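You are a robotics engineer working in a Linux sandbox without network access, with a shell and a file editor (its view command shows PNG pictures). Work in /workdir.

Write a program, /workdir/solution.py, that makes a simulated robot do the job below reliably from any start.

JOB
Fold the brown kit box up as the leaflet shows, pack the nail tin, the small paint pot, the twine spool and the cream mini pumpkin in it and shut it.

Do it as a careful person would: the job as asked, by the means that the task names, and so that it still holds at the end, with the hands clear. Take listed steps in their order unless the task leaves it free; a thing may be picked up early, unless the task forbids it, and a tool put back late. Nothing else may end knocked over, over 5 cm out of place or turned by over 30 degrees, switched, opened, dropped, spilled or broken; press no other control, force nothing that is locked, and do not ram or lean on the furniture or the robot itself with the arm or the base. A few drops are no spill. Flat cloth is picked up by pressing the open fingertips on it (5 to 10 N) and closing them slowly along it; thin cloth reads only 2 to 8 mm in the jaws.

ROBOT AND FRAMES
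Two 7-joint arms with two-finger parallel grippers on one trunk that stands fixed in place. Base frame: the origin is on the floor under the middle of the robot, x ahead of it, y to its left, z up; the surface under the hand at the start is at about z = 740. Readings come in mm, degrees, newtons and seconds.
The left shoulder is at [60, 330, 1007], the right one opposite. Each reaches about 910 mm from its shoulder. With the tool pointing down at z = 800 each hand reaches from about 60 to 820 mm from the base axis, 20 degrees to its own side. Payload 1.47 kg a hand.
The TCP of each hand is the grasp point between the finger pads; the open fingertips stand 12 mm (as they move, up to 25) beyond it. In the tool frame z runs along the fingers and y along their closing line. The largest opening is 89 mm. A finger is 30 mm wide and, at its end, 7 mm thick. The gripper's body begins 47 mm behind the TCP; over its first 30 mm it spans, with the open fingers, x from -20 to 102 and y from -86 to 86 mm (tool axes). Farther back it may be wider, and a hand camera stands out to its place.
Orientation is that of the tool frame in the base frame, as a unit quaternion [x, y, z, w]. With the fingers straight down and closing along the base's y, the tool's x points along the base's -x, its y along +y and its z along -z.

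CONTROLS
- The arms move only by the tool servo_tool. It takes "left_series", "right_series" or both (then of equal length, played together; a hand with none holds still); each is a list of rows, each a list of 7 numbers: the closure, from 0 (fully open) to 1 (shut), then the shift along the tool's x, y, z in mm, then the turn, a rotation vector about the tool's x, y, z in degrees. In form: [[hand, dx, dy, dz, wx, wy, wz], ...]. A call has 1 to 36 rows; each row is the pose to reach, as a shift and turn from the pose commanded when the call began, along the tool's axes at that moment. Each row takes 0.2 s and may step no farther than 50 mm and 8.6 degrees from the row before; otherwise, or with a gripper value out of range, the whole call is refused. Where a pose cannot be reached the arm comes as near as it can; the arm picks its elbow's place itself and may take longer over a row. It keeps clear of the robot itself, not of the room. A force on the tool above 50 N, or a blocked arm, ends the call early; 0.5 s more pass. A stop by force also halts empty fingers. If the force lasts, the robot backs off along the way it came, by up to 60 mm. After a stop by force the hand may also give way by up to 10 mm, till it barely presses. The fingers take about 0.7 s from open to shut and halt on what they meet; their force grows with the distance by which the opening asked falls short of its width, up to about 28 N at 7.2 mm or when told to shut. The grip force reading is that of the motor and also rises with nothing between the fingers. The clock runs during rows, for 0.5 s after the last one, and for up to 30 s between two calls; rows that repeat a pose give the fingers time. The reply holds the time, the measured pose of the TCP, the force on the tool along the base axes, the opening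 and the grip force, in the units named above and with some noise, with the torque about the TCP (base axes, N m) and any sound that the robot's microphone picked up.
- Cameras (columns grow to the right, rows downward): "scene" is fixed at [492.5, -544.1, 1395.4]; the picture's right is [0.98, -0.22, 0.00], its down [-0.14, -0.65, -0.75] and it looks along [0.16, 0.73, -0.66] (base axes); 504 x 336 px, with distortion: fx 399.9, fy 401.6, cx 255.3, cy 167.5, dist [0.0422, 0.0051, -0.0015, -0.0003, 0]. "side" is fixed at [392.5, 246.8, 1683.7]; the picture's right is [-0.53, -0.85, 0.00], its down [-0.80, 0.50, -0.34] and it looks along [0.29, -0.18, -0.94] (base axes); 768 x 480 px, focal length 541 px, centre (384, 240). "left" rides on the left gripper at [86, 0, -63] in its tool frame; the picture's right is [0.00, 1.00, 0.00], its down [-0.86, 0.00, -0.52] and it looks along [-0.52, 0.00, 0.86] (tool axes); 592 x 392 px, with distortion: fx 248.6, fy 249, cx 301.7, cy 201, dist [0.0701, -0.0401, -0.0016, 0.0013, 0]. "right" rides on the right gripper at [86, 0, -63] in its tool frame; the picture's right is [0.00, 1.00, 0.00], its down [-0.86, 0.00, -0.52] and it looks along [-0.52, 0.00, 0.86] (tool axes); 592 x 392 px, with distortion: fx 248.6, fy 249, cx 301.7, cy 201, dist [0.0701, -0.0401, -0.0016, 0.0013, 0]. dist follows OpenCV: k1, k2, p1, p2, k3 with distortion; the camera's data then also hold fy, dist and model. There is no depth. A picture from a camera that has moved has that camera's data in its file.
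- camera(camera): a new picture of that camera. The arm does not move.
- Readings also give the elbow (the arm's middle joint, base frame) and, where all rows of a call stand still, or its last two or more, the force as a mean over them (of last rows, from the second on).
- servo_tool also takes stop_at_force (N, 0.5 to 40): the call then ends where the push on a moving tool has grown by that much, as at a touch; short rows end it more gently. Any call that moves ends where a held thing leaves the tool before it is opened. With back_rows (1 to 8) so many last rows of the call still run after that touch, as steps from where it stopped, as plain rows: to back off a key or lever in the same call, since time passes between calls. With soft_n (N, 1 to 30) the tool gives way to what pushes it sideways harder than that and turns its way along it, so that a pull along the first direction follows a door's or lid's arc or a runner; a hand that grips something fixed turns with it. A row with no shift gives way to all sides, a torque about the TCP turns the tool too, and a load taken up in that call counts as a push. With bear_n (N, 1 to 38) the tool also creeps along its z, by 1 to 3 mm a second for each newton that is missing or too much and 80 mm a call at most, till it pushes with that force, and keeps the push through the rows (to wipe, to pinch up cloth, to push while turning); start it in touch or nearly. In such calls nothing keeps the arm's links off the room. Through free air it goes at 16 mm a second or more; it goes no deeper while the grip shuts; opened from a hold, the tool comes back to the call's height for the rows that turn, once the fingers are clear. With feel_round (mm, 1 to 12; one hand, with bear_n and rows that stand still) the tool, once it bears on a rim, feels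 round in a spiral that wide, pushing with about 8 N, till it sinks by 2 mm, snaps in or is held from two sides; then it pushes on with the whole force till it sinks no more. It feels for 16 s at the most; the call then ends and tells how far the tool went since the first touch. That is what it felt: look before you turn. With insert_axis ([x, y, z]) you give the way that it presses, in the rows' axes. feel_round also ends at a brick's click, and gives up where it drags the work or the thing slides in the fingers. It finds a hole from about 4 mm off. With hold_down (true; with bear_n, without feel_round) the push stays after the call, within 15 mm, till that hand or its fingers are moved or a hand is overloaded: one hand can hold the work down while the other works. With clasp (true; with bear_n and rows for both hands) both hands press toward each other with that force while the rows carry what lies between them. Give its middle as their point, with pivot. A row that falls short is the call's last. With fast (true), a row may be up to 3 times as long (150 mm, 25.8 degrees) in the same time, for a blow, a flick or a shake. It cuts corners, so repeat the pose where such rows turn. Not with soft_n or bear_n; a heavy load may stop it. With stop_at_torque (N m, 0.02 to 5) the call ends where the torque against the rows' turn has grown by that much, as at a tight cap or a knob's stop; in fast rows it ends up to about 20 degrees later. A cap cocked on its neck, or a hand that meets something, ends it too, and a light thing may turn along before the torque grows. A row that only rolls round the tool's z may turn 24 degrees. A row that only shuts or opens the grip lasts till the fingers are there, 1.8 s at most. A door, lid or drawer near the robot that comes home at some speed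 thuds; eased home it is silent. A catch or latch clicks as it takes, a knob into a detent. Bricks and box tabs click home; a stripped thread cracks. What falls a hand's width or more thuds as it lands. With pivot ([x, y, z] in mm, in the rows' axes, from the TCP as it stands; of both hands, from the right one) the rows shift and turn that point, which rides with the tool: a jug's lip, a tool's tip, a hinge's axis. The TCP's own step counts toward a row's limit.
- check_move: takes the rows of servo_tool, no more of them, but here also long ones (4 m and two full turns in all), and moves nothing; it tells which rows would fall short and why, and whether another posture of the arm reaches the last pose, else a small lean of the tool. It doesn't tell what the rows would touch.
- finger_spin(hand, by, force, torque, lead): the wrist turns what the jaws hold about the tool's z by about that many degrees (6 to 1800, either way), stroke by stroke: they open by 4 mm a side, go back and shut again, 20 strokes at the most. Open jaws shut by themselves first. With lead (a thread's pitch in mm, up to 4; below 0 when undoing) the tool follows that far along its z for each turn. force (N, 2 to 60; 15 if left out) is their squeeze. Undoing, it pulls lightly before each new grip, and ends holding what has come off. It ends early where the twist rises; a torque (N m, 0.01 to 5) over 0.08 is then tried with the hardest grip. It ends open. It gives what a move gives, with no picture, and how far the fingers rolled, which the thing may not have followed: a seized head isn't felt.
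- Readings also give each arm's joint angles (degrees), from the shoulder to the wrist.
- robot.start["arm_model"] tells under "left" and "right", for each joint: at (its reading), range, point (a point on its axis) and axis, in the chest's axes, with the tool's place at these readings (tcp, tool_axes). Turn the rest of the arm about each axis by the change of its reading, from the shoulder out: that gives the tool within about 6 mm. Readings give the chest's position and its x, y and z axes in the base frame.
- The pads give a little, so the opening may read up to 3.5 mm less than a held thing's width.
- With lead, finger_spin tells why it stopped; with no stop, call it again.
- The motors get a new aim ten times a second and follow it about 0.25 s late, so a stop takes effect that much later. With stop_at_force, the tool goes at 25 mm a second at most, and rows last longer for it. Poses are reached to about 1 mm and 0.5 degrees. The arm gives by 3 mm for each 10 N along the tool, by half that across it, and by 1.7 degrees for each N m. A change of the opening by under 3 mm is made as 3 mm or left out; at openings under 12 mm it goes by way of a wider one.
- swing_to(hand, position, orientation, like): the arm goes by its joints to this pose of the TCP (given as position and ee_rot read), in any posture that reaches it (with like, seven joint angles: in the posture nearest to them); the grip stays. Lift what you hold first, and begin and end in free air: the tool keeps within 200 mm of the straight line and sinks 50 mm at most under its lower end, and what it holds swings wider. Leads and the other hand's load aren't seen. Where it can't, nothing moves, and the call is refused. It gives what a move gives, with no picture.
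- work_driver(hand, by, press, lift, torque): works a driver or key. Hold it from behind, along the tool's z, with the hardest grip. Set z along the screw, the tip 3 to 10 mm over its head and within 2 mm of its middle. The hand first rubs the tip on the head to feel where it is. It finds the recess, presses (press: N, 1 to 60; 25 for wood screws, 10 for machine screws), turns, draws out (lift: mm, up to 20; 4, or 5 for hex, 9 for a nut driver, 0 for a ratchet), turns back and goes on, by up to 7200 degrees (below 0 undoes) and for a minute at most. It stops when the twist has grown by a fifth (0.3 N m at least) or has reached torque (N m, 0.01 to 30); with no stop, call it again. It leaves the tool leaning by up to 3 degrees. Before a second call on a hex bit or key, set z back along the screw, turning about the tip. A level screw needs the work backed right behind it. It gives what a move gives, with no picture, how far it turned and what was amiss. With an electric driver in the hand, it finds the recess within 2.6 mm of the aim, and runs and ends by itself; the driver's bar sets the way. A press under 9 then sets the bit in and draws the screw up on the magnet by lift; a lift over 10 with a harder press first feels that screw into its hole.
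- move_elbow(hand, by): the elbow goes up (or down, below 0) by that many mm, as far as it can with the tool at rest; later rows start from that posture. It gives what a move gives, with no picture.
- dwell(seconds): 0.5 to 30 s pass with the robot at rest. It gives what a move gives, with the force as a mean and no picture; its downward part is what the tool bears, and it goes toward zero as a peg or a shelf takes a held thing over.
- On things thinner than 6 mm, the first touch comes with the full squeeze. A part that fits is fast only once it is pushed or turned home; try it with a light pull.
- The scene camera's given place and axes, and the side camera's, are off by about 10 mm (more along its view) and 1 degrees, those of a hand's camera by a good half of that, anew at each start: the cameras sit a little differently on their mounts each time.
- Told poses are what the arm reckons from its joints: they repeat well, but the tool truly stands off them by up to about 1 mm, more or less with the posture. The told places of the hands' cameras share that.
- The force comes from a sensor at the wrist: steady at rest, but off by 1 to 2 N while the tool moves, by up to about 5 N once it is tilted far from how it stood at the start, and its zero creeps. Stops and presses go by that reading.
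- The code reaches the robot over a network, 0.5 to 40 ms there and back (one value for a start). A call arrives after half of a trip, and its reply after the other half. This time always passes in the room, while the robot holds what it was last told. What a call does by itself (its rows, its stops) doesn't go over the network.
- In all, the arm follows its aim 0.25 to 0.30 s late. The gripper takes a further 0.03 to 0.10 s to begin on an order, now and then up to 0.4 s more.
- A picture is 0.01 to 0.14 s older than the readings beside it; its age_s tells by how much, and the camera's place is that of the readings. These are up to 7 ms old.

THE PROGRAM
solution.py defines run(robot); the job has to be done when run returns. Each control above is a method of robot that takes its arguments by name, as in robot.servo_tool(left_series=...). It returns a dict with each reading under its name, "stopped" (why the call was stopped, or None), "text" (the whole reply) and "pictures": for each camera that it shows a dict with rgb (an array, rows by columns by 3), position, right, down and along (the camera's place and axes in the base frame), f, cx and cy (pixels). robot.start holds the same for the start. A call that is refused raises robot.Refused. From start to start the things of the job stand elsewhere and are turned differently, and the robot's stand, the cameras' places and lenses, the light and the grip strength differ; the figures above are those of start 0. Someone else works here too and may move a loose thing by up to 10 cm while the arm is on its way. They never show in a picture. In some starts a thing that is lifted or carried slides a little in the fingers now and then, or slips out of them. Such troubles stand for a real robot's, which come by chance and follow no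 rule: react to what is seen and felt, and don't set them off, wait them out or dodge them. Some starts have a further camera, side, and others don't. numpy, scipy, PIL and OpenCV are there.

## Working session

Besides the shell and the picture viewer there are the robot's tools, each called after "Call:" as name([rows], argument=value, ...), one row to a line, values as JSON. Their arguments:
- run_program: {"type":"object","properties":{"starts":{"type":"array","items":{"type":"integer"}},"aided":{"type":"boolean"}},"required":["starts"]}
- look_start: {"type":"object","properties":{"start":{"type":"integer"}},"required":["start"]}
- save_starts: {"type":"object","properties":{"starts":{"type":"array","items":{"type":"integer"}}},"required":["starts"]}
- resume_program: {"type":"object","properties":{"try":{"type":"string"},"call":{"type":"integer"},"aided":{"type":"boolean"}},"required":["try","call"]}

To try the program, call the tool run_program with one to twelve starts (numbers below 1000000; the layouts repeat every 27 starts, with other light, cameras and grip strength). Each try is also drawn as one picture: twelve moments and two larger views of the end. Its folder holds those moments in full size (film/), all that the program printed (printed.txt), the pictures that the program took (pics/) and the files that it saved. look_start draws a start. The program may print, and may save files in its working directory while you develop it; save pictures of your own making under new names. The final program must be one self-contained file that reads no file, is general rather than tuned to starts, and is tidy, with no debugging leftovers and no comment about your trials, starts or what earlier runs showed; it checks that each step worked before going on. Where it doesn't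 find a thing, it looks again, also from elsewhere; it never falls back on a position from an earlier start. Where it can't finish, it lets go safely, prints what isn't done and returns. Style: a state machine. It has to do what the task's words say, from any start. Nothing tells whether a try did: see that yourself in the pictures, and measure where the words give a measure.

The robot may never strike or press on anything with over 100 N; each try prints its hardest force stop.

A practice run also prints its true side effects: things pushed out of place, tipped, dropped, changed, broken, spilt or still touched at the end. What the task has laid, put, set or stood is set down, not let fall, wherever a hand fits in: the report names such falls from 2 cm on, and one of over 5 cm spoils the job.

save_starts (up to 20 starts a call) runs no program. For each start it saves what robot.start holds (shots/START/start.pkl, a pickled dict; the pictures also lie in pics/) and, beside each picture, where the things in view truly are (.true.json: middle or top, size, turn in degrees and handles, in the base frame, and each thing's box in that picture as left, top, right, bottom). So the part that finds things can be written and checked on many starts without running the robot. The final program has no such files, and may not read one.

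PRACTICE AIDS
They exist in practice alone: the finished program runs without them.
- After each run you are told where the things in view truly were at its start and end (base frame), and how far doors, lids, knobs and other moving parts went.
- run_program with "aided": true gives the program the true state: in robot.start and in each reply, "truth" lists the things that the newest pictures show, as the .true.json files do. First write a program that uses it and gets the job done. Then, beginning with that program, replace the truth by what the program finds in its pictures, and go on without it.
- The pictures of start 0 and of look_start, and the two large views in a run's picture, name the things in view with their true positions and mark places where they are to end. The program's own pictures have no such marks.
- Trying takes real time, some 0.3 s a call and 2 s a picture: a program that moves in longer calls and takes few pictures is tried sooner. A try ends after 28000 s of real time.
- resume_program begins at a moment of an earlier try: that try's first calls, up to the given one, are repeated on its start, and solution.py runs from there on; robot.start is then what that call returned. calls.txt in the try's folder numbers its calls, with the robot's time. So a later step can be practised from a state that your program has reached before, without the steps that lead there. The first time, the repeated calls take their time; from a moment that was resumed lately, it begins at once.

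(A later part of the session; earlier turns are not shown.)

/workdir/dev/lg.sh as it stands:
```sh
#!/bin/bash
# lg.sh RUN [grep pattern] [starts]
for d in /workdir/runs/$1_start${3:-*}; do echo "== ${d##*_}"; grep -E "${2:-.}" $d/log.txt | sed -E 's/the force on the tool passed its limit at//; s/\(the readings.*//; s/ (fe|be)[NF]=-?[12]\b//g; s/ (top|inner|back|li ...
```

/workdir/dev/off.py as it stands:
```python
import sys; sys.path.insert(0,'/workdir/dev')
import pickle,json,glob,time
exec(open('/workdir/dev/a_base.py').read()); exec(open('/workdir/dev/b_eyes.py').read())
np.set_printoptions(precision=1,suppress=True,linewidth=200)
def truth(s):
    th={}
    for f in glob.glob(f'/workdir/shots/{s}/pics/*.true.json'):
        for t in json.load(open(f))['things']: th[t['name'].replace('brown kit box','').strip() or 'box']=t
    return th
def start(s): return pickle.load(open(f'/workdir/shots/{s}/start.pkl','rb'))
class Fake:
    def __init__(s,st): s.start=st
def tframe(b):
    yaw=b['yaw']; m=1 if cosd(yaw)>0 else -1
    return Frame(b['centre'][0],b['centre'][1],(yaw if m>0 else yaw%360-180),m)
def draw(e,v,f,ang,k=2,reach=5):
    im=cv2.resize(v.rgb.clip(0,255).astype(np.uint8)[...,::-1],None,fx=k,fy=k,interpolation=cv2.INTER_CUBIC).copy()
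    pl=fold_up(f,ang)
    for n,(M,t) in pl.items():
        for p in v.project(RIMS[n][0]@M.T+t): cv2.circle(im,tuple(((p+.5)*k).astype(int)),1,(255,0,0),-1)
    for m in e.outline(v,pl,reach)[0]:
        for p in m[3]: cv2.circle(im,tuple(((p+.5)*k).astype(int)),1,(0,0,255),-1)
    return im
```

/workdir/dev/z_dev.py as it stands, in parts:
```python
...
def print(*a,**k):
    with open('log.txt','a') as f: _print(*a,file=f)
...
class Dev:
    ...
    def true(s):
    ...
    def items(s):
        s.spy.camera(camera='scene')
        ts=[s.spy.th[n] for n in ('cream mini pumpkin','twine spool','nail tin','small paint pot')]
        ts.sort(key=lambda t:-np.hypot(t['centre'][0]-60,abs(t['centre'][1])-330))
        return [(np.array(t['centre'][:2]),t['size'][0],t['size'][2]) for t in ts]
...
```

```bash
cd /workdir; for s in 4 8 12; do echo == $s; tail -n +9 runs/057_start$s/log.txt | sed -E 's/the force on the tool passed its limit at//; s/\(the readings.*//; s/ (fe|be)[NF]=-?[12]\b//g; s/ (top|inner|back|lid)=-?1\b//g; s/ t0//; s/  +/ /g' | cut -c1-200; done
```

```text
== 4
152s #94 look5 [438.2 70.4] 1.9 met[60 52 67 61] sN=79 sF=75 | d[-0.2 0.4] -0.9 sF=75 feN=83 feF=83 
 169s #104 ear: d[0.8 0.4] 0.1 sN=88 sF=75 feN=83 feF=83 beN=146
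 191s #115 ear: d[-0.2 0.4] -0.9 sN=78 sF=88 feN=83 feF=83 beN=83 beF=146
204s #125 look6 [438.6 70.4] 2.1 met[53 51 68 60] sN=78 sF=76 | d[-0.6 0.4] -1.1 sF=75 feN=83 feF=83 beF=83 
 219s #133 front: d[ 0.4 -0.6] -0.1 sN=77 sF=74 feN=89 feF=88 beN=83 beF=83 front=86 top=7 inner=6
228s #142 look7 [439.1 69.4] 2.1 met[50 50 64 63] sN=78 sF=75 front=47 | d[-1. -0.6] -0.1 sF=74 feN=83 feF=83 beF=83 front=45 
 236s #147 touch: d[-0. -0.6] -0.1 sN=77 sF=75 feN=83 feF=83 beN=84 beF=84
 238s #149 in: d[-0. -0.6] -0.1 sN=86 sF=84 feN=83 feF=83 beN=84 beF=83
 240s #151 open: d[-0. -0.6] -0.1 sN=79 sF=77 feN=83 feF=83 beN=81 beF=81
242s #156 look8 [439.6 70. ] 2.0 met[50 49 55 62] sN=94 sF=90 front=47 | d[-0.6 -0.1] -0.0 sN=92 sF=92 feN=88 feF=88 beN=76 beF=74 
 251s #160 roll 60: d[-0.6 -1.1] -1.0 sN=92 sF=92 feN=90 feF=90 beN=75 beF=77 front=90 top=37 inner=13
 253s #162 roll 90: d[-0.6 -1.1] -1.0 sN=92 sF=92 feN=90 feF=90 beN=75 beF=77 front=90 top=68 inner=21
 255s #164 roll 125: d[-0.6 -1.1] -1.0 sN=92 sF=92 feN=90 feF=90 beN=75 beF=77 front=90 top=70 inner=51
 257s #166 roll 150: d[-0.6 -1.1] -0.0 sN=92 sF=92 feN=90 feF=90 beN=75 beF=77 front=90 top=71 inner=75
 259s #168 roll 180: d[-0.6 -1.1] -0.0 sN=92 sF=92 feN=90 feF=90 beN=75 beF=77 front=90 top=70 inner=103
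 260s #170 shut: d[ 0.4 -0. ] -0.0 sN=92 sF=92 feN=90 feF=90 beN=75 beF=78 front=90 top=69 inner=111
 275s #179 pressed: d[1.3 2. ] -0.0 sN=92 sF=91 feN=90 feF=90 beN=72 beF=74 front=90 top=70 inner=110
!! 277 roll_in:802 heard: click, click
 277s #181 clicks 2: d[1.3 2. ] -0.0 t3 sN=89 sF=89 feN=90 feF=90 beN=72 beF=74 front=90 top=82 inner=97
284s #189 look9 [442.1 66.8] 2.3 met[53 44 47 56] | d[-1.1 -0.3] -0.3 sF=89 feN=90 feF=90 beN=72 beF=74 front=90 top=82 inner=97 
!! 289 tuck_ear:835 right hand out of reach, approached as far as the arm can: row 4 (row 4: joint 6, 7 at its end (1 is at the shoulder); short by 17.0 mm and 3.0 degrees)
!! 291 tuck_ear:836 right hand out of reach, approached as far as the arm can: row 7 (row 7: joint 6, 7 at its end (1 is at the shoulder); short by 8.0 mm and 0.0 degrees)
 291s #194 ear: d[-0.2 1.8] -0.3 sN=89 sF=89 beN=72 beF=74 front=90 top=82 inner=99
!! 295 tuck_ear:839 right hand out of reach, approached as far as the arm can: row 1 (row 1: joint 6, 7 at its end (1 is at the shoulder); short by 2.0 mm and 6.0 degrees)
!! 298 tuck_ear:836 stopped in row 6 (right hand): 74 N 
!! FAILED back_wall:853 tuck_ear:836 move:178 move_both:171 Trouble('stopped in row 6 (right hand): 74 N 
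== 8
 156s #99 ear: d[-0.2 -0.5] -0.4 sN=78 sF=88 feN=84 feF=146
168s #109 look6 [442.5 -66. ] 0.4 met[67 57 92 70] sN=79 sF=74 | d[-0.5 1. ] -0.4 sF=74 feN=84 feF=83 
 187s #121 ear: d[-0.5 1. ] -0.4 sN=88 sF=74 feN=84 feF=83 beN=147
 209s #132 ear: d[-0.5 1. ] 0.6 sN=79 sF=89 feN=84 feF=83 beN=84 beF=145
223s #142 look7 [442.5 -65.9] 1.1 met[75 58 90 64] sN=79 sF=75 | d[-0.5 1. ] -0.1 sF=75 feN=84 feF=83 beF=83 
 236s #150 front: d[-0.5 -0. ] -0.1 sN=78 sF=74 feN=88 feF=88 beN=84 beF=83 front=86 top=7 inner=6
245s #159 look8 [442.6 -65.5] 1.2 met[75 68 80 67] sN=79 sF=74 front=46 | d[-1.6 0.5] -0.2 sF=74 feN=84 feF=83 beF=83 front=45 
 255s #164 touch: d[-0.6 0.5] -0.2 sN=78 sF=76 feN=84 feF=83 beN=84 beF=83
 256s #166 in: d[0.4 0.5] -0.2 sN=86 sF=83 feN=84 feF=83 beN=83 beF=81
 258s #168 open: d[0.4 0.5] -0.2 sN=80 sF=78 feN=84 feF=83 beN=78 beF=78
260s #173 look9 [444.5 -66.1] 1.0 met[42 70 27 53] sN=93 sF=93 front=46 | d[-1.5 0.1] -0.0 sN=92 sF=92 feN=88 feF=88 beN=73 beF=72 
 270s #177 roll 60: d[-0.5 0.1] -0.0 sN=92 sF=92 feN=90 feF=90 beN=72 beF=74 front=90 top=39 inner=13
 273s #179 roll 90: d[-0.5 0.1] -0.0 sN=92 sF=92 feN=90 feF=90 beN=72 beF=74 front=90 top=70 inner=20
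 276s #181 roll 125: d[-0.5 0.1] -0.0 sN=92 sF=92 feN=90 feF=90 beN=72 beF=75 front=90 top=72 inner=50
 277s #183 roll 150: d[-0.5 0.1] -0.0 sN=92 sF=92 feN=90 feF=90 beN=72 beF=75 front=90 top=73 inner=75
 279s #185 roll 180: d[-0.5 0.1] -0.0 sN=92 sF=92 feN=90 feF=90 beN=72 beF=75 front=90 top=70 inner=107
 280s #187 shut: d[-0.5 0.1] -0.0 sN=92 sF=92 feN=90 feF=90 beN=72 beF=74 front=90 top=70 inner=110
 294s #197 pressed: d[-0.5 0.1] -0.0 sN=92 sF=92 feN=90 feF=90 beN=68 beF=70 front=90 top=70 inner=111
 295s #199 clicks 0: d[-0.5 0.1] -0.0 sN=92 sF=92 feN=90 feF=90 beN=68 beF=70 front=90 top=70 inner=109
303s #207 look10 [450.5 -69.3] -2.3 met[24 21 36 30] | d[ 3.5 -0.5] 1.3 feN=84 feF=84 beN=68 beF=70 front=52 top=40 inner=65 
 (truth used)
 314s #212 ear: d[-15. 56.7] 0.0 sN=79 sF=75 feN=83 feF=66 beN=68 beF=70 front=7 top=31 inner=52
 326s #218 ear: d[-15. 56.7] 0.0 sN=79 sF=64 feN=83 feF=66 beN=68 beF=70 front=6 top=31 inner=52
!! 337 back_wall:857 stopped in row 10 (left hand): 75 N 
!! FAILED back_wall:857 move:178 move_both:171 Trouble('stopped in row 10 (left hand): 75 N 
== 12
147s #92 look5 [488.9 -63.3] -0.5 met[56 76 90 67] sN=79 sF=73 | d[-0.9 0.3] 0.5 sF=74 feN=83 feF=83 
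 164s #102 ear: d[0.1 0.3] 0.5 sN=87 sF=74 feN=83 feF=83 beN=146
 186s #113 ear: d[0.1 1.3] 0.5 sN=78 sF=88 feN=83 feF=83 beN=84 beF=146
198s #123 look6 [488.9 -63.5] -0.5 met[58 67 82 64] sN=80 sF=73 | d[-0.9 0.5] 0.5 sF=73 feN=83 feF=83 beF=83 
 213s #133 front: d[0.1 0.5] 0.5 sN=77 sF=73 feN=88 feF=88 beN=84 beF=83 front=86 top=7 inner=6
222s #142 look7 [489.6 -63.9] -0.3 met[69 61 85 65] sN=78 sF=73 front=47 | d[-0.6 0.9] 0.3 sF=73 feN=83 feF=83 beF=83 front=45 
 230s #147 touch: d[0.4 0.9] -0.7 sN=77 sF=75 feN=83 feF=83 beN=84 beF=84
 232s #149 in: d[0.4 0.9] -0.7 sN=86 sF=83 feN=83 feF=83 beN=83 beF=83
 234s #151 open: d[0.4 0.9] -0.7 sN=79 sF=76 feN=83 feF=83 beN=80 beF=80
236s #156 look8 [490.5 -64. ] -0.4 met[61 59 71 62] sN=96 sF=90 front=46 | d[-0.5 1. ] -0.6 sN=92 sF=90 feN=88 feF=87 beN=75 beF=73 
 246s #160 roll 60: d[ 0.5 -0. ] 0.4 sN=92 sF=92 feN=90 feF=90 beN=74 beF=75 front=91 top=37 inner=13
 248s #162 roll 90: d[ 0.5 -0. ] 0.4 sN=92 sF=92 feN=90 feF=90 beN=74 beF=76 front=90 top=70 inner=18
 250s #164 roll 125: d[ 0.5 -0. ] 0.4 sN=92 sF=92 feN=90 feF=90 beN=73 beF=76 front=90 top=73 inner=47
 252s #166 roll 150: d[ 0.5 -0. ] 0.4 sN=92 sF=92 feN=90 feF=90 beN=73 beF=76 front=90 top=75 inner=74
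 254s #168 roll 180: d[ 0.5 -0. ] 0.4 sN=92 sF=92 feN=90 feF=90 beN=73 beF=76 front=90 top=70 inner=104
 255s #170 shut: d[ 0.5 -0. ] 0.4 sN=92 sF=92 feN=90 feF=90 beN=73 beF=76 front=90 top=70 inner=111
 270s #181 pressed: d[ 0.5 -0. ] 0.4 sN=92 sF=92 feN=90 feF=90 beN=71 beF=73 front=90 top=70 inner=110
!! 271 roll_in:802 heard: click, click
 271s #183 clicks 2: d[ 0.5 -0. ] 0.4 sN=89 sF=89 feN=90 feF=90 beN=71 beF=73 front=90 top=82 inner=97
278s #191 look9 [492.3 -63.8] -0.1 met[69 76 88 64] | d[-1.3 0.8] 0.1 sF=89 feN=90 feF=90 beN=71 beF=73 front=89 top=82 inner=97 
!! 283 tuck_ear:835 left hand out of reach, approached as far as the arm can: row 4 (row 4: joint 6, 7 at its end (1 is at the shoulder); short by 32.0 mm and 6.0 degrees)
!! 285 tuck_ear:836 left hand out of reach, approached as far as the arm can: row 7 (row 7: joint 6, 7 at its end (1 is at the shoulder); short by 8.0 mm and 0.0 degrees)
 285s #196 ear: d[-1.3 -0.2] 0.1 sN=89 sF=89 beN=71 beF=73 front=90 top=82 inner=99
!! 289 tuck_ear:839 left hand out of reach, approached as far as the arm can: row 1 (row 1: joint 6, 7 at its end (1 is at the shoulder); short by 2.0 mm and 6.0 degrees)
!! 292 tuck_ear:836 stopped in row 6 (left hand): 62 N 
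!! FAILED back_wall:853 tuck_ear:836 move:178 move_both:171 Trouble('stopped in row 6 (left hand): 62 N 
```

```bash
cd /workdir; dev/lg.sh 057 . 19 | tail -n +14
```

```text
214s #138 look7 [438.9 66.9] 1.1 met[58 55 81 67] sN=79 sF=77 | d[0.1 0.9] -0.1 sF=76 feN=83 feF=83 beF=83 
 226s #146 front: d[ 1.1 -0. ] -0.1 sN=78 sF=75 feN=88 feF=88 beN=83 beF=83 front=85 top=7 inner=6
236s #155 look8 [439.2 66.3] 1.1 met[57 60 76 67] sN=78 sF=76 front=46 | d[-0.2 0.3] -0.1 sF=75 feN=83 feF=83 beF=83 front=45 
 245s #160 touch: d[0.8 0.3] -0.1 sN=78 sF=76 feN=83 feF=83 beN=83 beF=84
 247s #162 in: d[0.8 0.3] -0.1 sN=84 sF=83 feN=83 feF=83 beN=82 beF=83
 248s #164 open: d[0.8 0.3] -0.1 sN=79 sF=78 feN=83 feF=83 beN=79 beF=80
250s #169 look9 [440. 66.6] 1.1 met[59 62 57 68] sN=94 sF=92 front=46 | d[-0. 0.6] -0.1 sN=92 sF=92 feN=88 feF=88 beN=73 beF=73 
 260s #173 roll 60: d[-0. -0.4] -0.1 sN=92 sF=92 feN=90 feF=90 beN=73 beF=75 front=90 top=39 inner=13
 262s #175 roll 90: d[-0. -0.4] -0.1 sN=92 sF=92 feN=90 feF=90 beN=73 beF=75 front=90 top=69 inner=22
 265s #177 roll 125: d[-0. -0.4] -0.1 sN=92 sF=92 feN=90 feF=90 beN=73 beF=75 front=90 top=71 inner=53
 266s #179 roll 150: d[-0. -0.4] -0.1 sN=92 sF=92 feN=90 feF=90 beN=73 beF=76 front=90 top=71 inner=80
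 268s #181 roll 180: d[-0. -0.4] -0.1 sN=92 sF=92 feN=90 feF=90 beN=73 beF=75 front=90 top=69 inner=109
 270s #183 shut: d[-0. -0.4] -0.1 sN=92 sF=92 feN=90 feF=90 beN=73 beF=75 front=90 top=69 inner=111
 284s #193 pressed: d[-0. -0.4] -0.1 sN=92 sF=92 feN=90 feF=90 beN=69 beF=72 front=90 top=69 inner=111
!! 285 roll_in:802 heard: click, click
 285s #195 clicks 2: d[-0. -0.4] -0.1 sN=89 sF=89 feN=90 feF=90 beN=69 beF=72 front=90 top=81 inner=98
293s #203 look10 [441.3 66. ] 0.8 met[59 57 26 73] | d[-0.3 -0. ] 0.2 sF=89 feN=90 feF=90 beN=69 beF=72 front=90 top=81 inner=98 
 303s #208 ear: d[-2.3 -0. ] -0.8 sN=89 sF=89 beN=164 beF=72 front=90 top=81 inner=100
 314s #213 ear: d[0.7 0. ] 0.2 sN=89 sF=89 beN=94 beF=172 front=90 top=81 inner=100
 329s #219 back: d[-1.3 -0. ] 0.2 t1 sN=89 sF=89 beN=94 beF=98 front=90 top=81 inner=100 lid=14
337s #227 look11 [503.9 67.1] 0.6 met[31 62 30 79] back=33 lid=-2 | d[0.1 0.1] 0.4 sN=89 sF=89 feF=90 beN=94 beF=98 front=90 top=81 inner=100 back=32 
 351s #233 lid part: d[0.1 0.1] 0.4 sN=89 sF=89 feF=90 beF=98 front=90 top=81 inner=100 wN=127
 367s #240 lid part: d[0.1 0.1] 0.4 sN=89 sF=89 feF=90 front=90 top=80 inner=100 wN=72 wF=126
 384s #246 lid part: d[0.1 0.1] 0.4 sN=89 sF=89 feF=90 front=90 top=80 inner=100 wN=72 wF=71 flap=140
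396s #255 look12 [503.2 67.9] 0.6 met[64 62 83 79] back=8 wN=73 wF=72 flap=80 | d[-0.2 0.9] 0.4 sF=89 feF=90 beF=98 front=90 top=79 inner=100 back=10 wN=72 wF=71 flap=80 
488s #307 look13 [503.4 67.8] 0.6 met[62 59 78 79] back=9 wN=73 wF=72 flap=80 | d[0.6 0.8] 0.4 sF=89 beF=98 front=90 top=79 inner=100 back=10 wN=72 wF=71 flap=80 
 509s #316 raised: d[-0.4 -0.2] 0.4 sN=90 beN=94 front=90 top=79 inner=100 back=91 lid=37 wN=72 wF=71 flap=80
 516s #321 by: d[-0.4 -3.2] 0.4 sN=90 sF=89 beN=94 beF=98 top=79 back=91 lid=36 wN=72 wF=71 flap=80
 518s #323 near: d[-0.4 -3.2] 0.4 sN=90 beN=94 front=90 top=79 inner=100 back=91 lid=37 wN=72 wF=71 flap=80
 525s #326 wings: d[-4.3 -5.2] -0.6 sN=90 sF=89 beN=94 front=90 top=79 inner=100 lid=67 wN=88 wF=87 flap=80
 537s #333 front: d[-3.3 -8.2] -0.6 beN=94 beF=98 front=90 top=79 inner=100 back=91 lid=69 wN=88 wF=87 flap=80
!! 542 tuck_flap:1005 stopped in row 15 (left hand): the held thing left the tool; the commanded pose is now the measured one
!! 543 tuck_flap:1005 stopped in row 3 (left hand): the held thing left the tool; the commanded pose is now the measured one
 544s #337 flap in: d[-2.4 -4.2] 0.4 beN=91 beF=90 front=90 top=79 inner=100 back=87 lid=82 wN=88 wF=87 flap=118
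553s #345 look14 [501.4 71.8] 0.6 met[58 67 90 85] lid=88 | d[-0.4 -0.2] 0.4 sN=90 sF=89 beN=90 beF=91 front=90 top=79 inner=100 back=90 lid=91 wN=88 wF=88 flap=89 
```

```bash
cd /workdir; for s in 8 4 12 19; do echo == $s; grep -E "press:5|roll_in:(79|80)|ease" runs/057_start$s/moves.txt | tail -9 | cut -c1-170; done; sed -n 796,806p solution.py
```

```text
== 8
190 roll_in:798 swing 288.0 |F [ 15.8 -78.4  11.4] F[-0.6  0.7  4.6] w9.2 |L [-66.1  33.9 132.6] F[0.4 0.7 0.1] w88.8
191 roll_in:798 servo 288.7 |F [ 15.7 -78.5  11.4] F[0.8 0.1 4.5] w9.2 |L [-60.5  27.5 124. ] F[ 0.3  0.1 -0.1] w1.6
192 roll_in:799 servo 290.5 |F [ 16.1 -78.3  11.4] F[-0.8  0.4  5.8] w9.2 |L [-39.7 -82.1  73.8] F[1.1 0.9 0.2] w0.0
193 press:534 servo 291.2 |F [ 16.  -78.4  11.3] F[0.3 0.1 7.4] w9.2 |L [-40.4 -82.4  68.5] F[0.4 0.5 0.2] w0.0
194 press:538 servo 292.4 |F [ 16.1 -78.7  11.3] F[ 0.3 -0.2  4.6] w9.2 |L [-41.2 -82.6  54.6] F[-1.2  3.7 12. ] w0.0
195 press:538 servo 293.2 |F [ 16.1 -78.7  11.2] F[ 2.4 -0.   3.3] w9.2 |L [-41.2 -82.7  54.7] F[-1.4  4.1 19.7] w0.0
196 press:538 servo 293.9 |F [ 16.2 -78.7  11.2] F[1.5 0.1 5.8] w9.2 |L [-41.2 -82.4  54.6] F[ 1.1 -0.  19. ] w0.0
198 roll_in:802 servo 294.9 |F [ 15.1 -78.5   9.3] F[1.  0.5 0.3] w30.0 |L [-41.2 -82.5  54.7] F[ 1.   0.2 19.7] w0.0
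201 roll_in:805 servo 297.8 |F [ 15.4 -78.4   9.5] F[0.9 0.1 0.2] w30.8 |L [-40.1  68.1 145.2] F[0.4 0.5 0.3] w0.0
== 4
171 ease:190 servo 261.3 |F [ 15.  -77.   12.9] F[-0.2 -1.5  7.5] w9.6 |L [-0.5 63.9 80.3] F[ 0.1 -0.4  0. ] w88.4
173 roll_in:798 swing 268.5 |F [ 15.  -76.7  12.9] F[-1.4 -1.3  6.6] w9.2 |L [-65.6  34.4 133.3] F[-0.1  0.3 -0.7] w88.4
174 roll_in:798 servo 270.7 |F [ 15.  -76.7  12.9] F[-0.9 -0.8  6.2] w9.2 |L [-60.3  26.9 123.5] F[-0.1  0.1 -0.4] w0.0
175 roll_in:799 servo 272.4 |F [ 15.1 -76.7  12.9] F[-0.5 -0.5  5.4] w9.2 |L [-39.3 -82.   73.3] F[-0.7  0.2 -0.8] w0.0
176 press:534 servo 273.2 |F [ 15.1 -76.7  12.9] F[-1.3 -1.2  6.2] w9.2 |L [-40.  -82.3  68.3] F[-0.4  0.1 -0.5] w0.0
177 press:538 servo 274.4 |F [ 15.2 -77.   12.9] F[-0.2 -1.4  5.3] w9.2 |L [-41.  -83.2  57.2] F[-3.7  5.7 17.3] w0.0
178 press:538 servo 275.2 |F [ 15.3 -76.9  12.8] F[ 0.2 -1.   5.2] w9.2 |L [-40.9 -82.6  57.3] F[-0.5  1.  18.4] w0.0
180 roll_in:802 servo 277.0 |F [ 15.  -76.8  13.4] F[-0.   0.2  0.5] w30.4 |L [-43.5 -83.   55.3] F[-4.   2.2 17.2] w0.0
183 roll_in:805 servo 280.1 |F [ 14.8 -76.9  13.3] F[-0.2  0.1  0.8] w30.4 |L [-39.8  68.4 144.5] F[-0.1 -0.4 -0.5] w0.0
== 12
174 roll_in:798 servo 264.2 |F [ 16.1 -78.4  12.5] F[0.3 0.1 3.4] w9.3 |L [-59.9  27.8 124.1] F[-0.2 -0.1  0.1] w0.0
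175 roll_in:799 servo 265.9 |F [ 16.1 -78.4  12.5] F[-2.6 -0.4  6.7] w9.3 |L [-40.  -81.9  74. ] F[-0.5  0.4 -0.2] w0.0
176 press:534 servo 266.6 |F [ 16.1 -78.4  12.4] F[0.2 0.  4.1] w9.3 |L [-40.7 -82.4  69.4] F[-0.3  0.1  0.3] w0.0
177 press:538 servo 267.8 |F [ 16.3 -78.6  12.4] F[-0.3 -0.4  5.2] w9.3 |L [-41.2 -82.6  55. ] F[-2.2  3.3 11.3] w0.0
178 press:538 servo 268.5 |F [ 16.3 -78.6  12.3] F[-0.3 -0.4  6.3] w9.3 |L [-41.2 -82.6  54.9] F[-2.8  4.4 19.6] w0.0
179 press:538 servo 269.2 |F [ 16.3 -78.6  12.3] F[-0.   0.4  4.9] w9.3 |L [-41.2 -82.5  55.1] F[-0.3  0.3 18.8] w0.0
180 press:538 servo 270.0 |F [ 16.3 -78.7  12.3] F[1.4 0.5 4.2] w9.3 |L [-41.3 -82.5  55. ] F[-1.   1.2 22.7] w0.0
182 roll_in:802 servo 271.3 |F [ 15.9 -78.7  12.6] F[-0.2  0.1  0.2] w30.1 |L [-41.2 -82.2  53.5] F[-0.7  1.1 20.7] w0.0
185 roll_in:805 servo 274.2 |F [ 16.2 -78.8  12.5] F[-0.1  0.3  0.3] w30.4 |L [-40.5  67.9 145. ] F[-0.4 -0.3  0.2] w0.0
== 19
186 roll_in:798 swing 277.4 |F [ 16.4 -77.6  11.7] F[-1.4 -0.6  7.4] w9.2 |L [-66.1  34.5 133.1] F[-0.1 -0.2 -1.1] w88.7
187 roll_in:798 servo 278.5 |F [ 16.3 -77.6  11.7] F[0.9 0.3 2.5] w9.2 |L [-60.   27.8 123.7] F[ 0.1 -0.5 -0.8] w0.0
188 roll_in:799 servo 280.3 |F [ 16.2 -77.5  11.6] F[-2.3 -0.4  6.6] w9.2 |L [-39.6 -82.5  74. ] F[-0.2 -0.7 -0.9] w0.0
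189 press:534 servo 281.0 |F [ 16.2 -77.5  11.6] F[-2.7 -0.5  5. ] w9.2 |L [-39.6 -82.2  68.8] F[-0.1 -0.7 -0.5] w0.0
190 press:538 servo 282.2 |F [ 16.3 -77.8  11.5] F[-0.5 -1.3  5.3] w9.2 |L [-41.2 -82.4  55.1] F[-2.3  4.  11.5] w0.0
191 press:538 servo 283.0 |F [ 16.3 -78.   11.5] F[-0.6 -1.1  5.3] w9.2 |L [-41.1 -82.6  55. ] F[-2.5  3.9 19.8] w0.0
192 press:538 servo 283.7 |F [ 16.4 -78.   11.4] F[ 1.8 -0.2  2.4] w9.2 |L [-41.2 -82.4  55. ] F[ 0.3 -1.1 18.3] w0.0
194 roll_in:802 servo 285.1 |F [ 16.1 -78.   11.8] F[-0.1 -0.2 -0.5] w30.4 |L [-41.4 -81.9  53.6] F[ 0.5 -0.9 16.8] w0.0
197 roll_in:805 servo 288.1 |F [ 16.2 -78.1  11.6] F[-0.6  0.1 -0.2] w30.4 |L [-39.7  67.5 145.2] F[-0.1 -1.1 -0.7] w0.0
        self.rise(presser, height=125)
        top = self.box.pose(-40 * U - 82 * V + 59 * Z, leaning((-0.7, 0.7, 0), 45), U + V)
        self.travel(presser, top.shifted(self.box.axes @ (-20 * U + 110 * V + 65 * Z)))
        arms.move(presser, top.shifted(self.box.axes @ (-20 * U + 70 * V + 40 * Z)), top.shifted(15 * Z))
        self.press({presser: top}, 22)
        self.dev.angles('pressed')  #dev
        arms.jaws(hand, 30)
        self.dev.angles(f'clicks {arms.clicks}')  #dev
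        self.rise(presser)
        arms.move(presser, arms.aim[presser].shifted(self.box.axes @ (150 * V + 30 * Z)))
        self.angles.update({"near side": 89, "far side": 89, "front wall": 90, "wall top": 83, "inner wall": 97})
```

```bash
cd /workdir; cat dev/kin.py; sed -n 170,200p runs/057_start12/calls.txt | cut -c1-200; ls runs/057_start8/pics | tail -24 | grep png
```

```text
import pickle, numpy as np
from scipy.spatial.transform import Rotation as Rot
from scipy.optimize import least_squares
M=pickle.load(open('/workdir/shots/15/start.pkl','rb'))['arm_model']
def fk(h,q):
    m=M[h]; R=np.eye(3); t=np.zeros(3); pts=[]
    for a,p,ax,qq in zip(m['at'],m['point'],m['axis'],q):
        p=np.array(p); pts.append(R@p+t)
        r=Rot.from_rotvec(np.array(ax)*np.radians(qq-a)).as_matrix()
        t=t+R@(p-r@p); R=R@r
    o=np.array([0,0,1007.1])
    return R@np.array(m['tcp'])+t+o, R@np.array(m['tool_axes']).T, np.array(pts)+o
def ik(h,p,R,q0,w=.02):
    lo,hi=np.array(M[h]['range']).T; q0=np.clip(q0,lo+1,hi-1)
    def f(q):
        a,B,_=fk(h,q); return np.r_[a-p,Rot.from_matrix(B.T@R).as_rotvec(degrees=True)*4,w*(q-q0)]
    r=least_squares(f,q0,bounds=(lo,hi)); return r.x,np.linalg.norm(r.fun[:6])
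if __name__=='__main__':
    np.set_printoptions(precision=1,suppress=True)
    for x in (360,460,560,660,740):
        for cam in ([1,0,0],[0,1,0],[0,-1,0]):
            z=np.array([0,0,-1.]); R=np.column_stack([cam,np.cross(z,cam),z])
            print(x,cam,*ik('right',np.array([x,-330,780.]),R,np.array([0,10,0,100,0,70,-90*cam[1]])))
170 255.4 s camera
171 256.5 s servo_tool
172 257.6 s servo_tool
173 262.9 s swing_to
174 264.2 s servo_tool
175 265.9 s servo_tool
176 266.6 s servo_tool
177 267.8 s servo_tool
178 268.5 s servo_tool
179 269.2 s servo_tool
180 270.0 s servo_tool
181 270.0 s camera
182 271.3 s servo_tool
183 271.4 s camera
184 272.7 s servo_tool
185 274.2 s servo_tool
186 275.7 s servo_tool
187 278.0 s servo_tool
188 278.0 s camera
189 278.0 s camera
190 278.0 s camera
191 278.1 s camera
192 280.7 s servo_tool
193 281.9 s servo_tool
194 283.4 s servo_tool
195 285.3 s servo_tool
196 285.3 s camera
197 287.8 s dwell
198 288.6 s servo_tool
199 290.3 s servo_tool
200 292.0 s servo_tool
213_left.png
215_left.png
217_left.png
219_left.png
230_side.png
232_side.png
237_left.png
238_right.png
239_scene.png
240_side.png
245_side.png
252_side.png
```

```bash
cd /workdir; python3 - <<'E'
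import pickle
M=pickle.load(open('/workdir/shots/15/start.pkl','rb'))['arm_model']
for h in M:
    print(h)
    for k,v in M[h].items(): print(' ',k,v)
E
grep -n "swing" runs/057_start12/moves.txt | cut -c1-140
```

```text
left
  at [78.69, -30.36, -59.39, 127.32, -27.1, 71.37, -147.43]
  range [[-175.0, 175.0], [-116.0, 118.0], [-175.0, 175.0], [-3.0, 181.0], [-175.0, 175.0], [-95.0, 178.0], [-175.0, 175.0]]
  point [[60.0, 330.0, 0.0], [60.0, 330.0, 0.0], [31.0, 475.2, 252.8], [79.8, 461.5, 266.3], [391.3, 305.4, 222.5], [391.3, 305.4, 222.5], [455.4, 264.3, 125.6]]
  axis [[0.0, 0.0, -1.0], [0.9806, 0.1962, 0.0], [0.0991, -0.4956, -0.8629], [0.3537, 0.8281, -0.435], [-0.7998, 0.5089, 0.3185], [0.5358, 0.8443, -0.0036], [0.0011, 0.0035, 1.0]]
  slides [False, False, False, False, False, False, False]
  tcp [455.2, 263.8, -24.2]
  tool_axes [[-1.0, -0.0029, 0.0011], [-0.0029, 1.0, -0.0035], [-0.0011, -0.0035, -1.0]]
right
  at [47.18, -8.61, -18.22, 118.67, -2.92, 69.56, -149.96]
  range [[-175.0, 175.0], [-116.0, 118.0], [-175.0, 175.0], [-3.0, 181.0], [-175.0, 175.0], [-95.0, 178.0], [-175.0, 175.0]]
  point [[60.0, -330.0, 0.0], [60.0, -330.0, 0.0], [30.2, -362.2, 289.7], [75.7, -337.2, 297.2], [378.5, -165.7, 249.9], [378.5, -165.7, 249.9], [444.3, -127.6, 152.9]]
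  axis [[0.0, 0.0, 1.0], [-0.7335, 0.6797, 0.0], [-0.1017, -0.1098, 0.9887], [-0.4866, 0.8724, 0.0468], [0.8101, 0.4707, -0.3496], [-0.5026, 0.8645, -0.0009], [0.0, -0.001, -1.0]]
  slides [False, False, False, False, False, False, False]
  tcp [444.3, -127.7, 3.1]
  tool_axes [[-1.0, -0.0023, 0.0], [-0.0023, 1.0, -0.001], [0.0, -0.001, -1.0]]
21:38 far_side:677 swing 62.8 |F [ 48.1 -52.2 108.6] F[-0.7  0.1  0.4] w88.9 |L [ 39.8 181.  179.1] F[-0.1  0.  -0.1] w88.9
104:143 hold_sides:754 swing 227.0 |F [  38.  -120.1  180.3] F[-0.8  0.6 -0.4] w88.3 |L [ -0.6  62.2 126.2] F[-0.4 -0.3 -0.5] w88.9
121:173 roll_in:798 swing 262.9 |F [ 16.2 -78.3  12.5] F[-0.1 -0.1  6.1] w9.3 |L [-65.9  34.  132.7] F[-0.5 -0.2  0. ] w88.9
```

```bash
cd /workdir; cat > /tmp/l.py <<'E'
exec(open('/workdir/dev/off.py').read())
names=set()
for s in range(27):
    th=truth(s); st=start(s); f=tframe(th['box'])
    names|={n for n in th}
    print(s,'side' in st['pictures'],f.mirror,f.origin[:2].astype(int),int(f.heading),' '.join(f"{n.split()[-1]}{np.array(th[n]['centre'][:2]).astype(int)}" for n in ('nail tin','small paint pot','twine spool','cream mini pumpkin') if n in th))
print([n for n in names if not any(k in n for k in ('ear','wing','side','wall','lid'))])
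E
python3 /tmp/l.py; python3 - <<'E'
import json
d=json.load(open('/workdir/shots/3/pics/000_scene.true.json'))
for t in d['things']:
    if 'kit box' not in t['name']: print(t)
E
```

```text
0 True -1 [584 162] -26 tin[778 329] pot[748  50] spool[813 159] pumpkin[835 -13]
1 True 1 [566  70] -10 tin[787 191] pot[812  28] spool[ 768 -116] pumpkin[ 606 -188]
2 True -1 [596 140] -11 tin[722 450] pot[796 221] spool[817  28] pumpkin[782 -93]
3 True 1 [609  -6] -5 tin[789 147] pot[821  68] spool[809 -97] pumpkin[ 758 -210]
4 True -1 [588 112] -5 tin[755 387] pot[804 223] spool[806 101] pumpkin[781 -18]
5 True -1 [613  75] -18 tin[801 246] pot[773 -63] spool[ 743 -185] pumpkin[855 -82]
6 True -1 [575 189] -16 tin[814 194] pot[691 -50] spool[781  76] pumpkin[ 810 -169]
7 True -1 [534 -58] -3 tin[828  58] pot[743  19] spool[ 794 -303] pumpkin[ 790 -132]
8 True 1 [548 202] 2 tin[794 368] pot[758  76] spool[691 -98] pumpkin[739 244]
9 True -1 [580 142] 10 tin[751 357] pot[819 -66] spool[807  36] pumpkin[792 194]
10 True -1 [592 137] 2 tin[716 389] pot[806 219] spool[792  -3] pumpkin[ 830 -107]
11 True -1 [626 138] -4 tin[862 126] pot[818 -27] spool[ 838 -103] pumpkin[ 808 -196]
12 True 1 [594  -2] 21 tin[836  32] pot[761 181] spool[ 831 -187] pumpkin[ 738 -250]
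13 True -1 [554 136] 0 tin[755 171] pot[803  68] spool[797  -6] pumpkin[ 825 -102]
14 True -1 [577 128] -21 tin[814 141] pot[817 226] spool[789  30] pumpkin[696 -69]
15 True -1 [544  51] -11 tin[733   9] pot[772 210] spool[787  92] pumpkin[ 818 -106]
16 True 1 [595  48] 20 tin[744 214] pot[813 -30] spool[806  67] pumpkin[ 714 -199]
17 True 1 [598  99] 30 tin[773 195] pot[818 -23] spool[829  51] pumpkin[ 810 -172]
18 True -1 [632 261] -1 tin[817 202] pot[811 123] spool[846  44] pumpkin[ 793 -105]
19 True -1 [578 -30] -32 tin[730 176] pot[839 -61] spool[ 744 -299] pumpkin[ 699 -219]
20 True -1 [542 124] -29 tin[759 126] pot[694 -68] spool[782  38] pumpkin[744 324]
21 True 1 [594  58] 21 tin[868 193] pot[793 215] spool[758 141] pumpkin[819   0]
22 True -1 [622  29] -22 tin[859 278] pot[881 130] spool[ 809 -138] pumpkin[812 -34]
23 True -1 [538  95] -38 tin[775  65] pot[701 -55] spool[ 719 -201] pumpkin[832 -14]
24 True -1 [615 147] 2 tin[812 201] pot[793  -7] spool[ 829 -145] pumpkin[ 827 -230]
25 True -1 [545 227] 16 tin[775 431] pot[769 177] spool[803 -49] pumpkin[783  38]
26 True -1 [536  78] -21 tin[750 350] pot[775 268] spool[825 107] pumpkin[798  10]
['cream mini pumpkin', 'twine spool', 'box', 'nail tin', 'small paint pot', 'napkin holder']
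{'name': 'nail tin', 'centre': [789.0, 147.0, 753.0], 'size': [50.0, 50.0, 26.0], 'yaw': -27.0, 'tilt': 0, 'foot_top_z': [740.0, 766.0], 'box': [174, 200, 194, 219]}
{'name': 'small paint pot', 'centre': [821.0, 68.0, 757.0], 'size': [40.0, 40.0, 35.0], 'yaw': 71.0, 'tilt': 0, 'foot_top_z': [740.0, 775.0], 'box': [182, 179, 197, 197]}
{'name': 'twine spool', 'centre': [809.0, -97.0, 757.0], 'size': [45.0, 45.0, 34.0], 'yaw': -164.0, 'tilt': 0, 'foot_top_z': [740.0, 774.0], 'box': [213, 149, 229, 167]}
{'name': 'cream mini pumpkin', 'centre': [758.0, -210.0, 758.0], 'size': [46.0, 44.0, 37.0], 'yaw': 36.0, 'tilt': 0, 'foot_top_z': [740.0, 777.0], 'box': [245, 138, 259, 150]}
```

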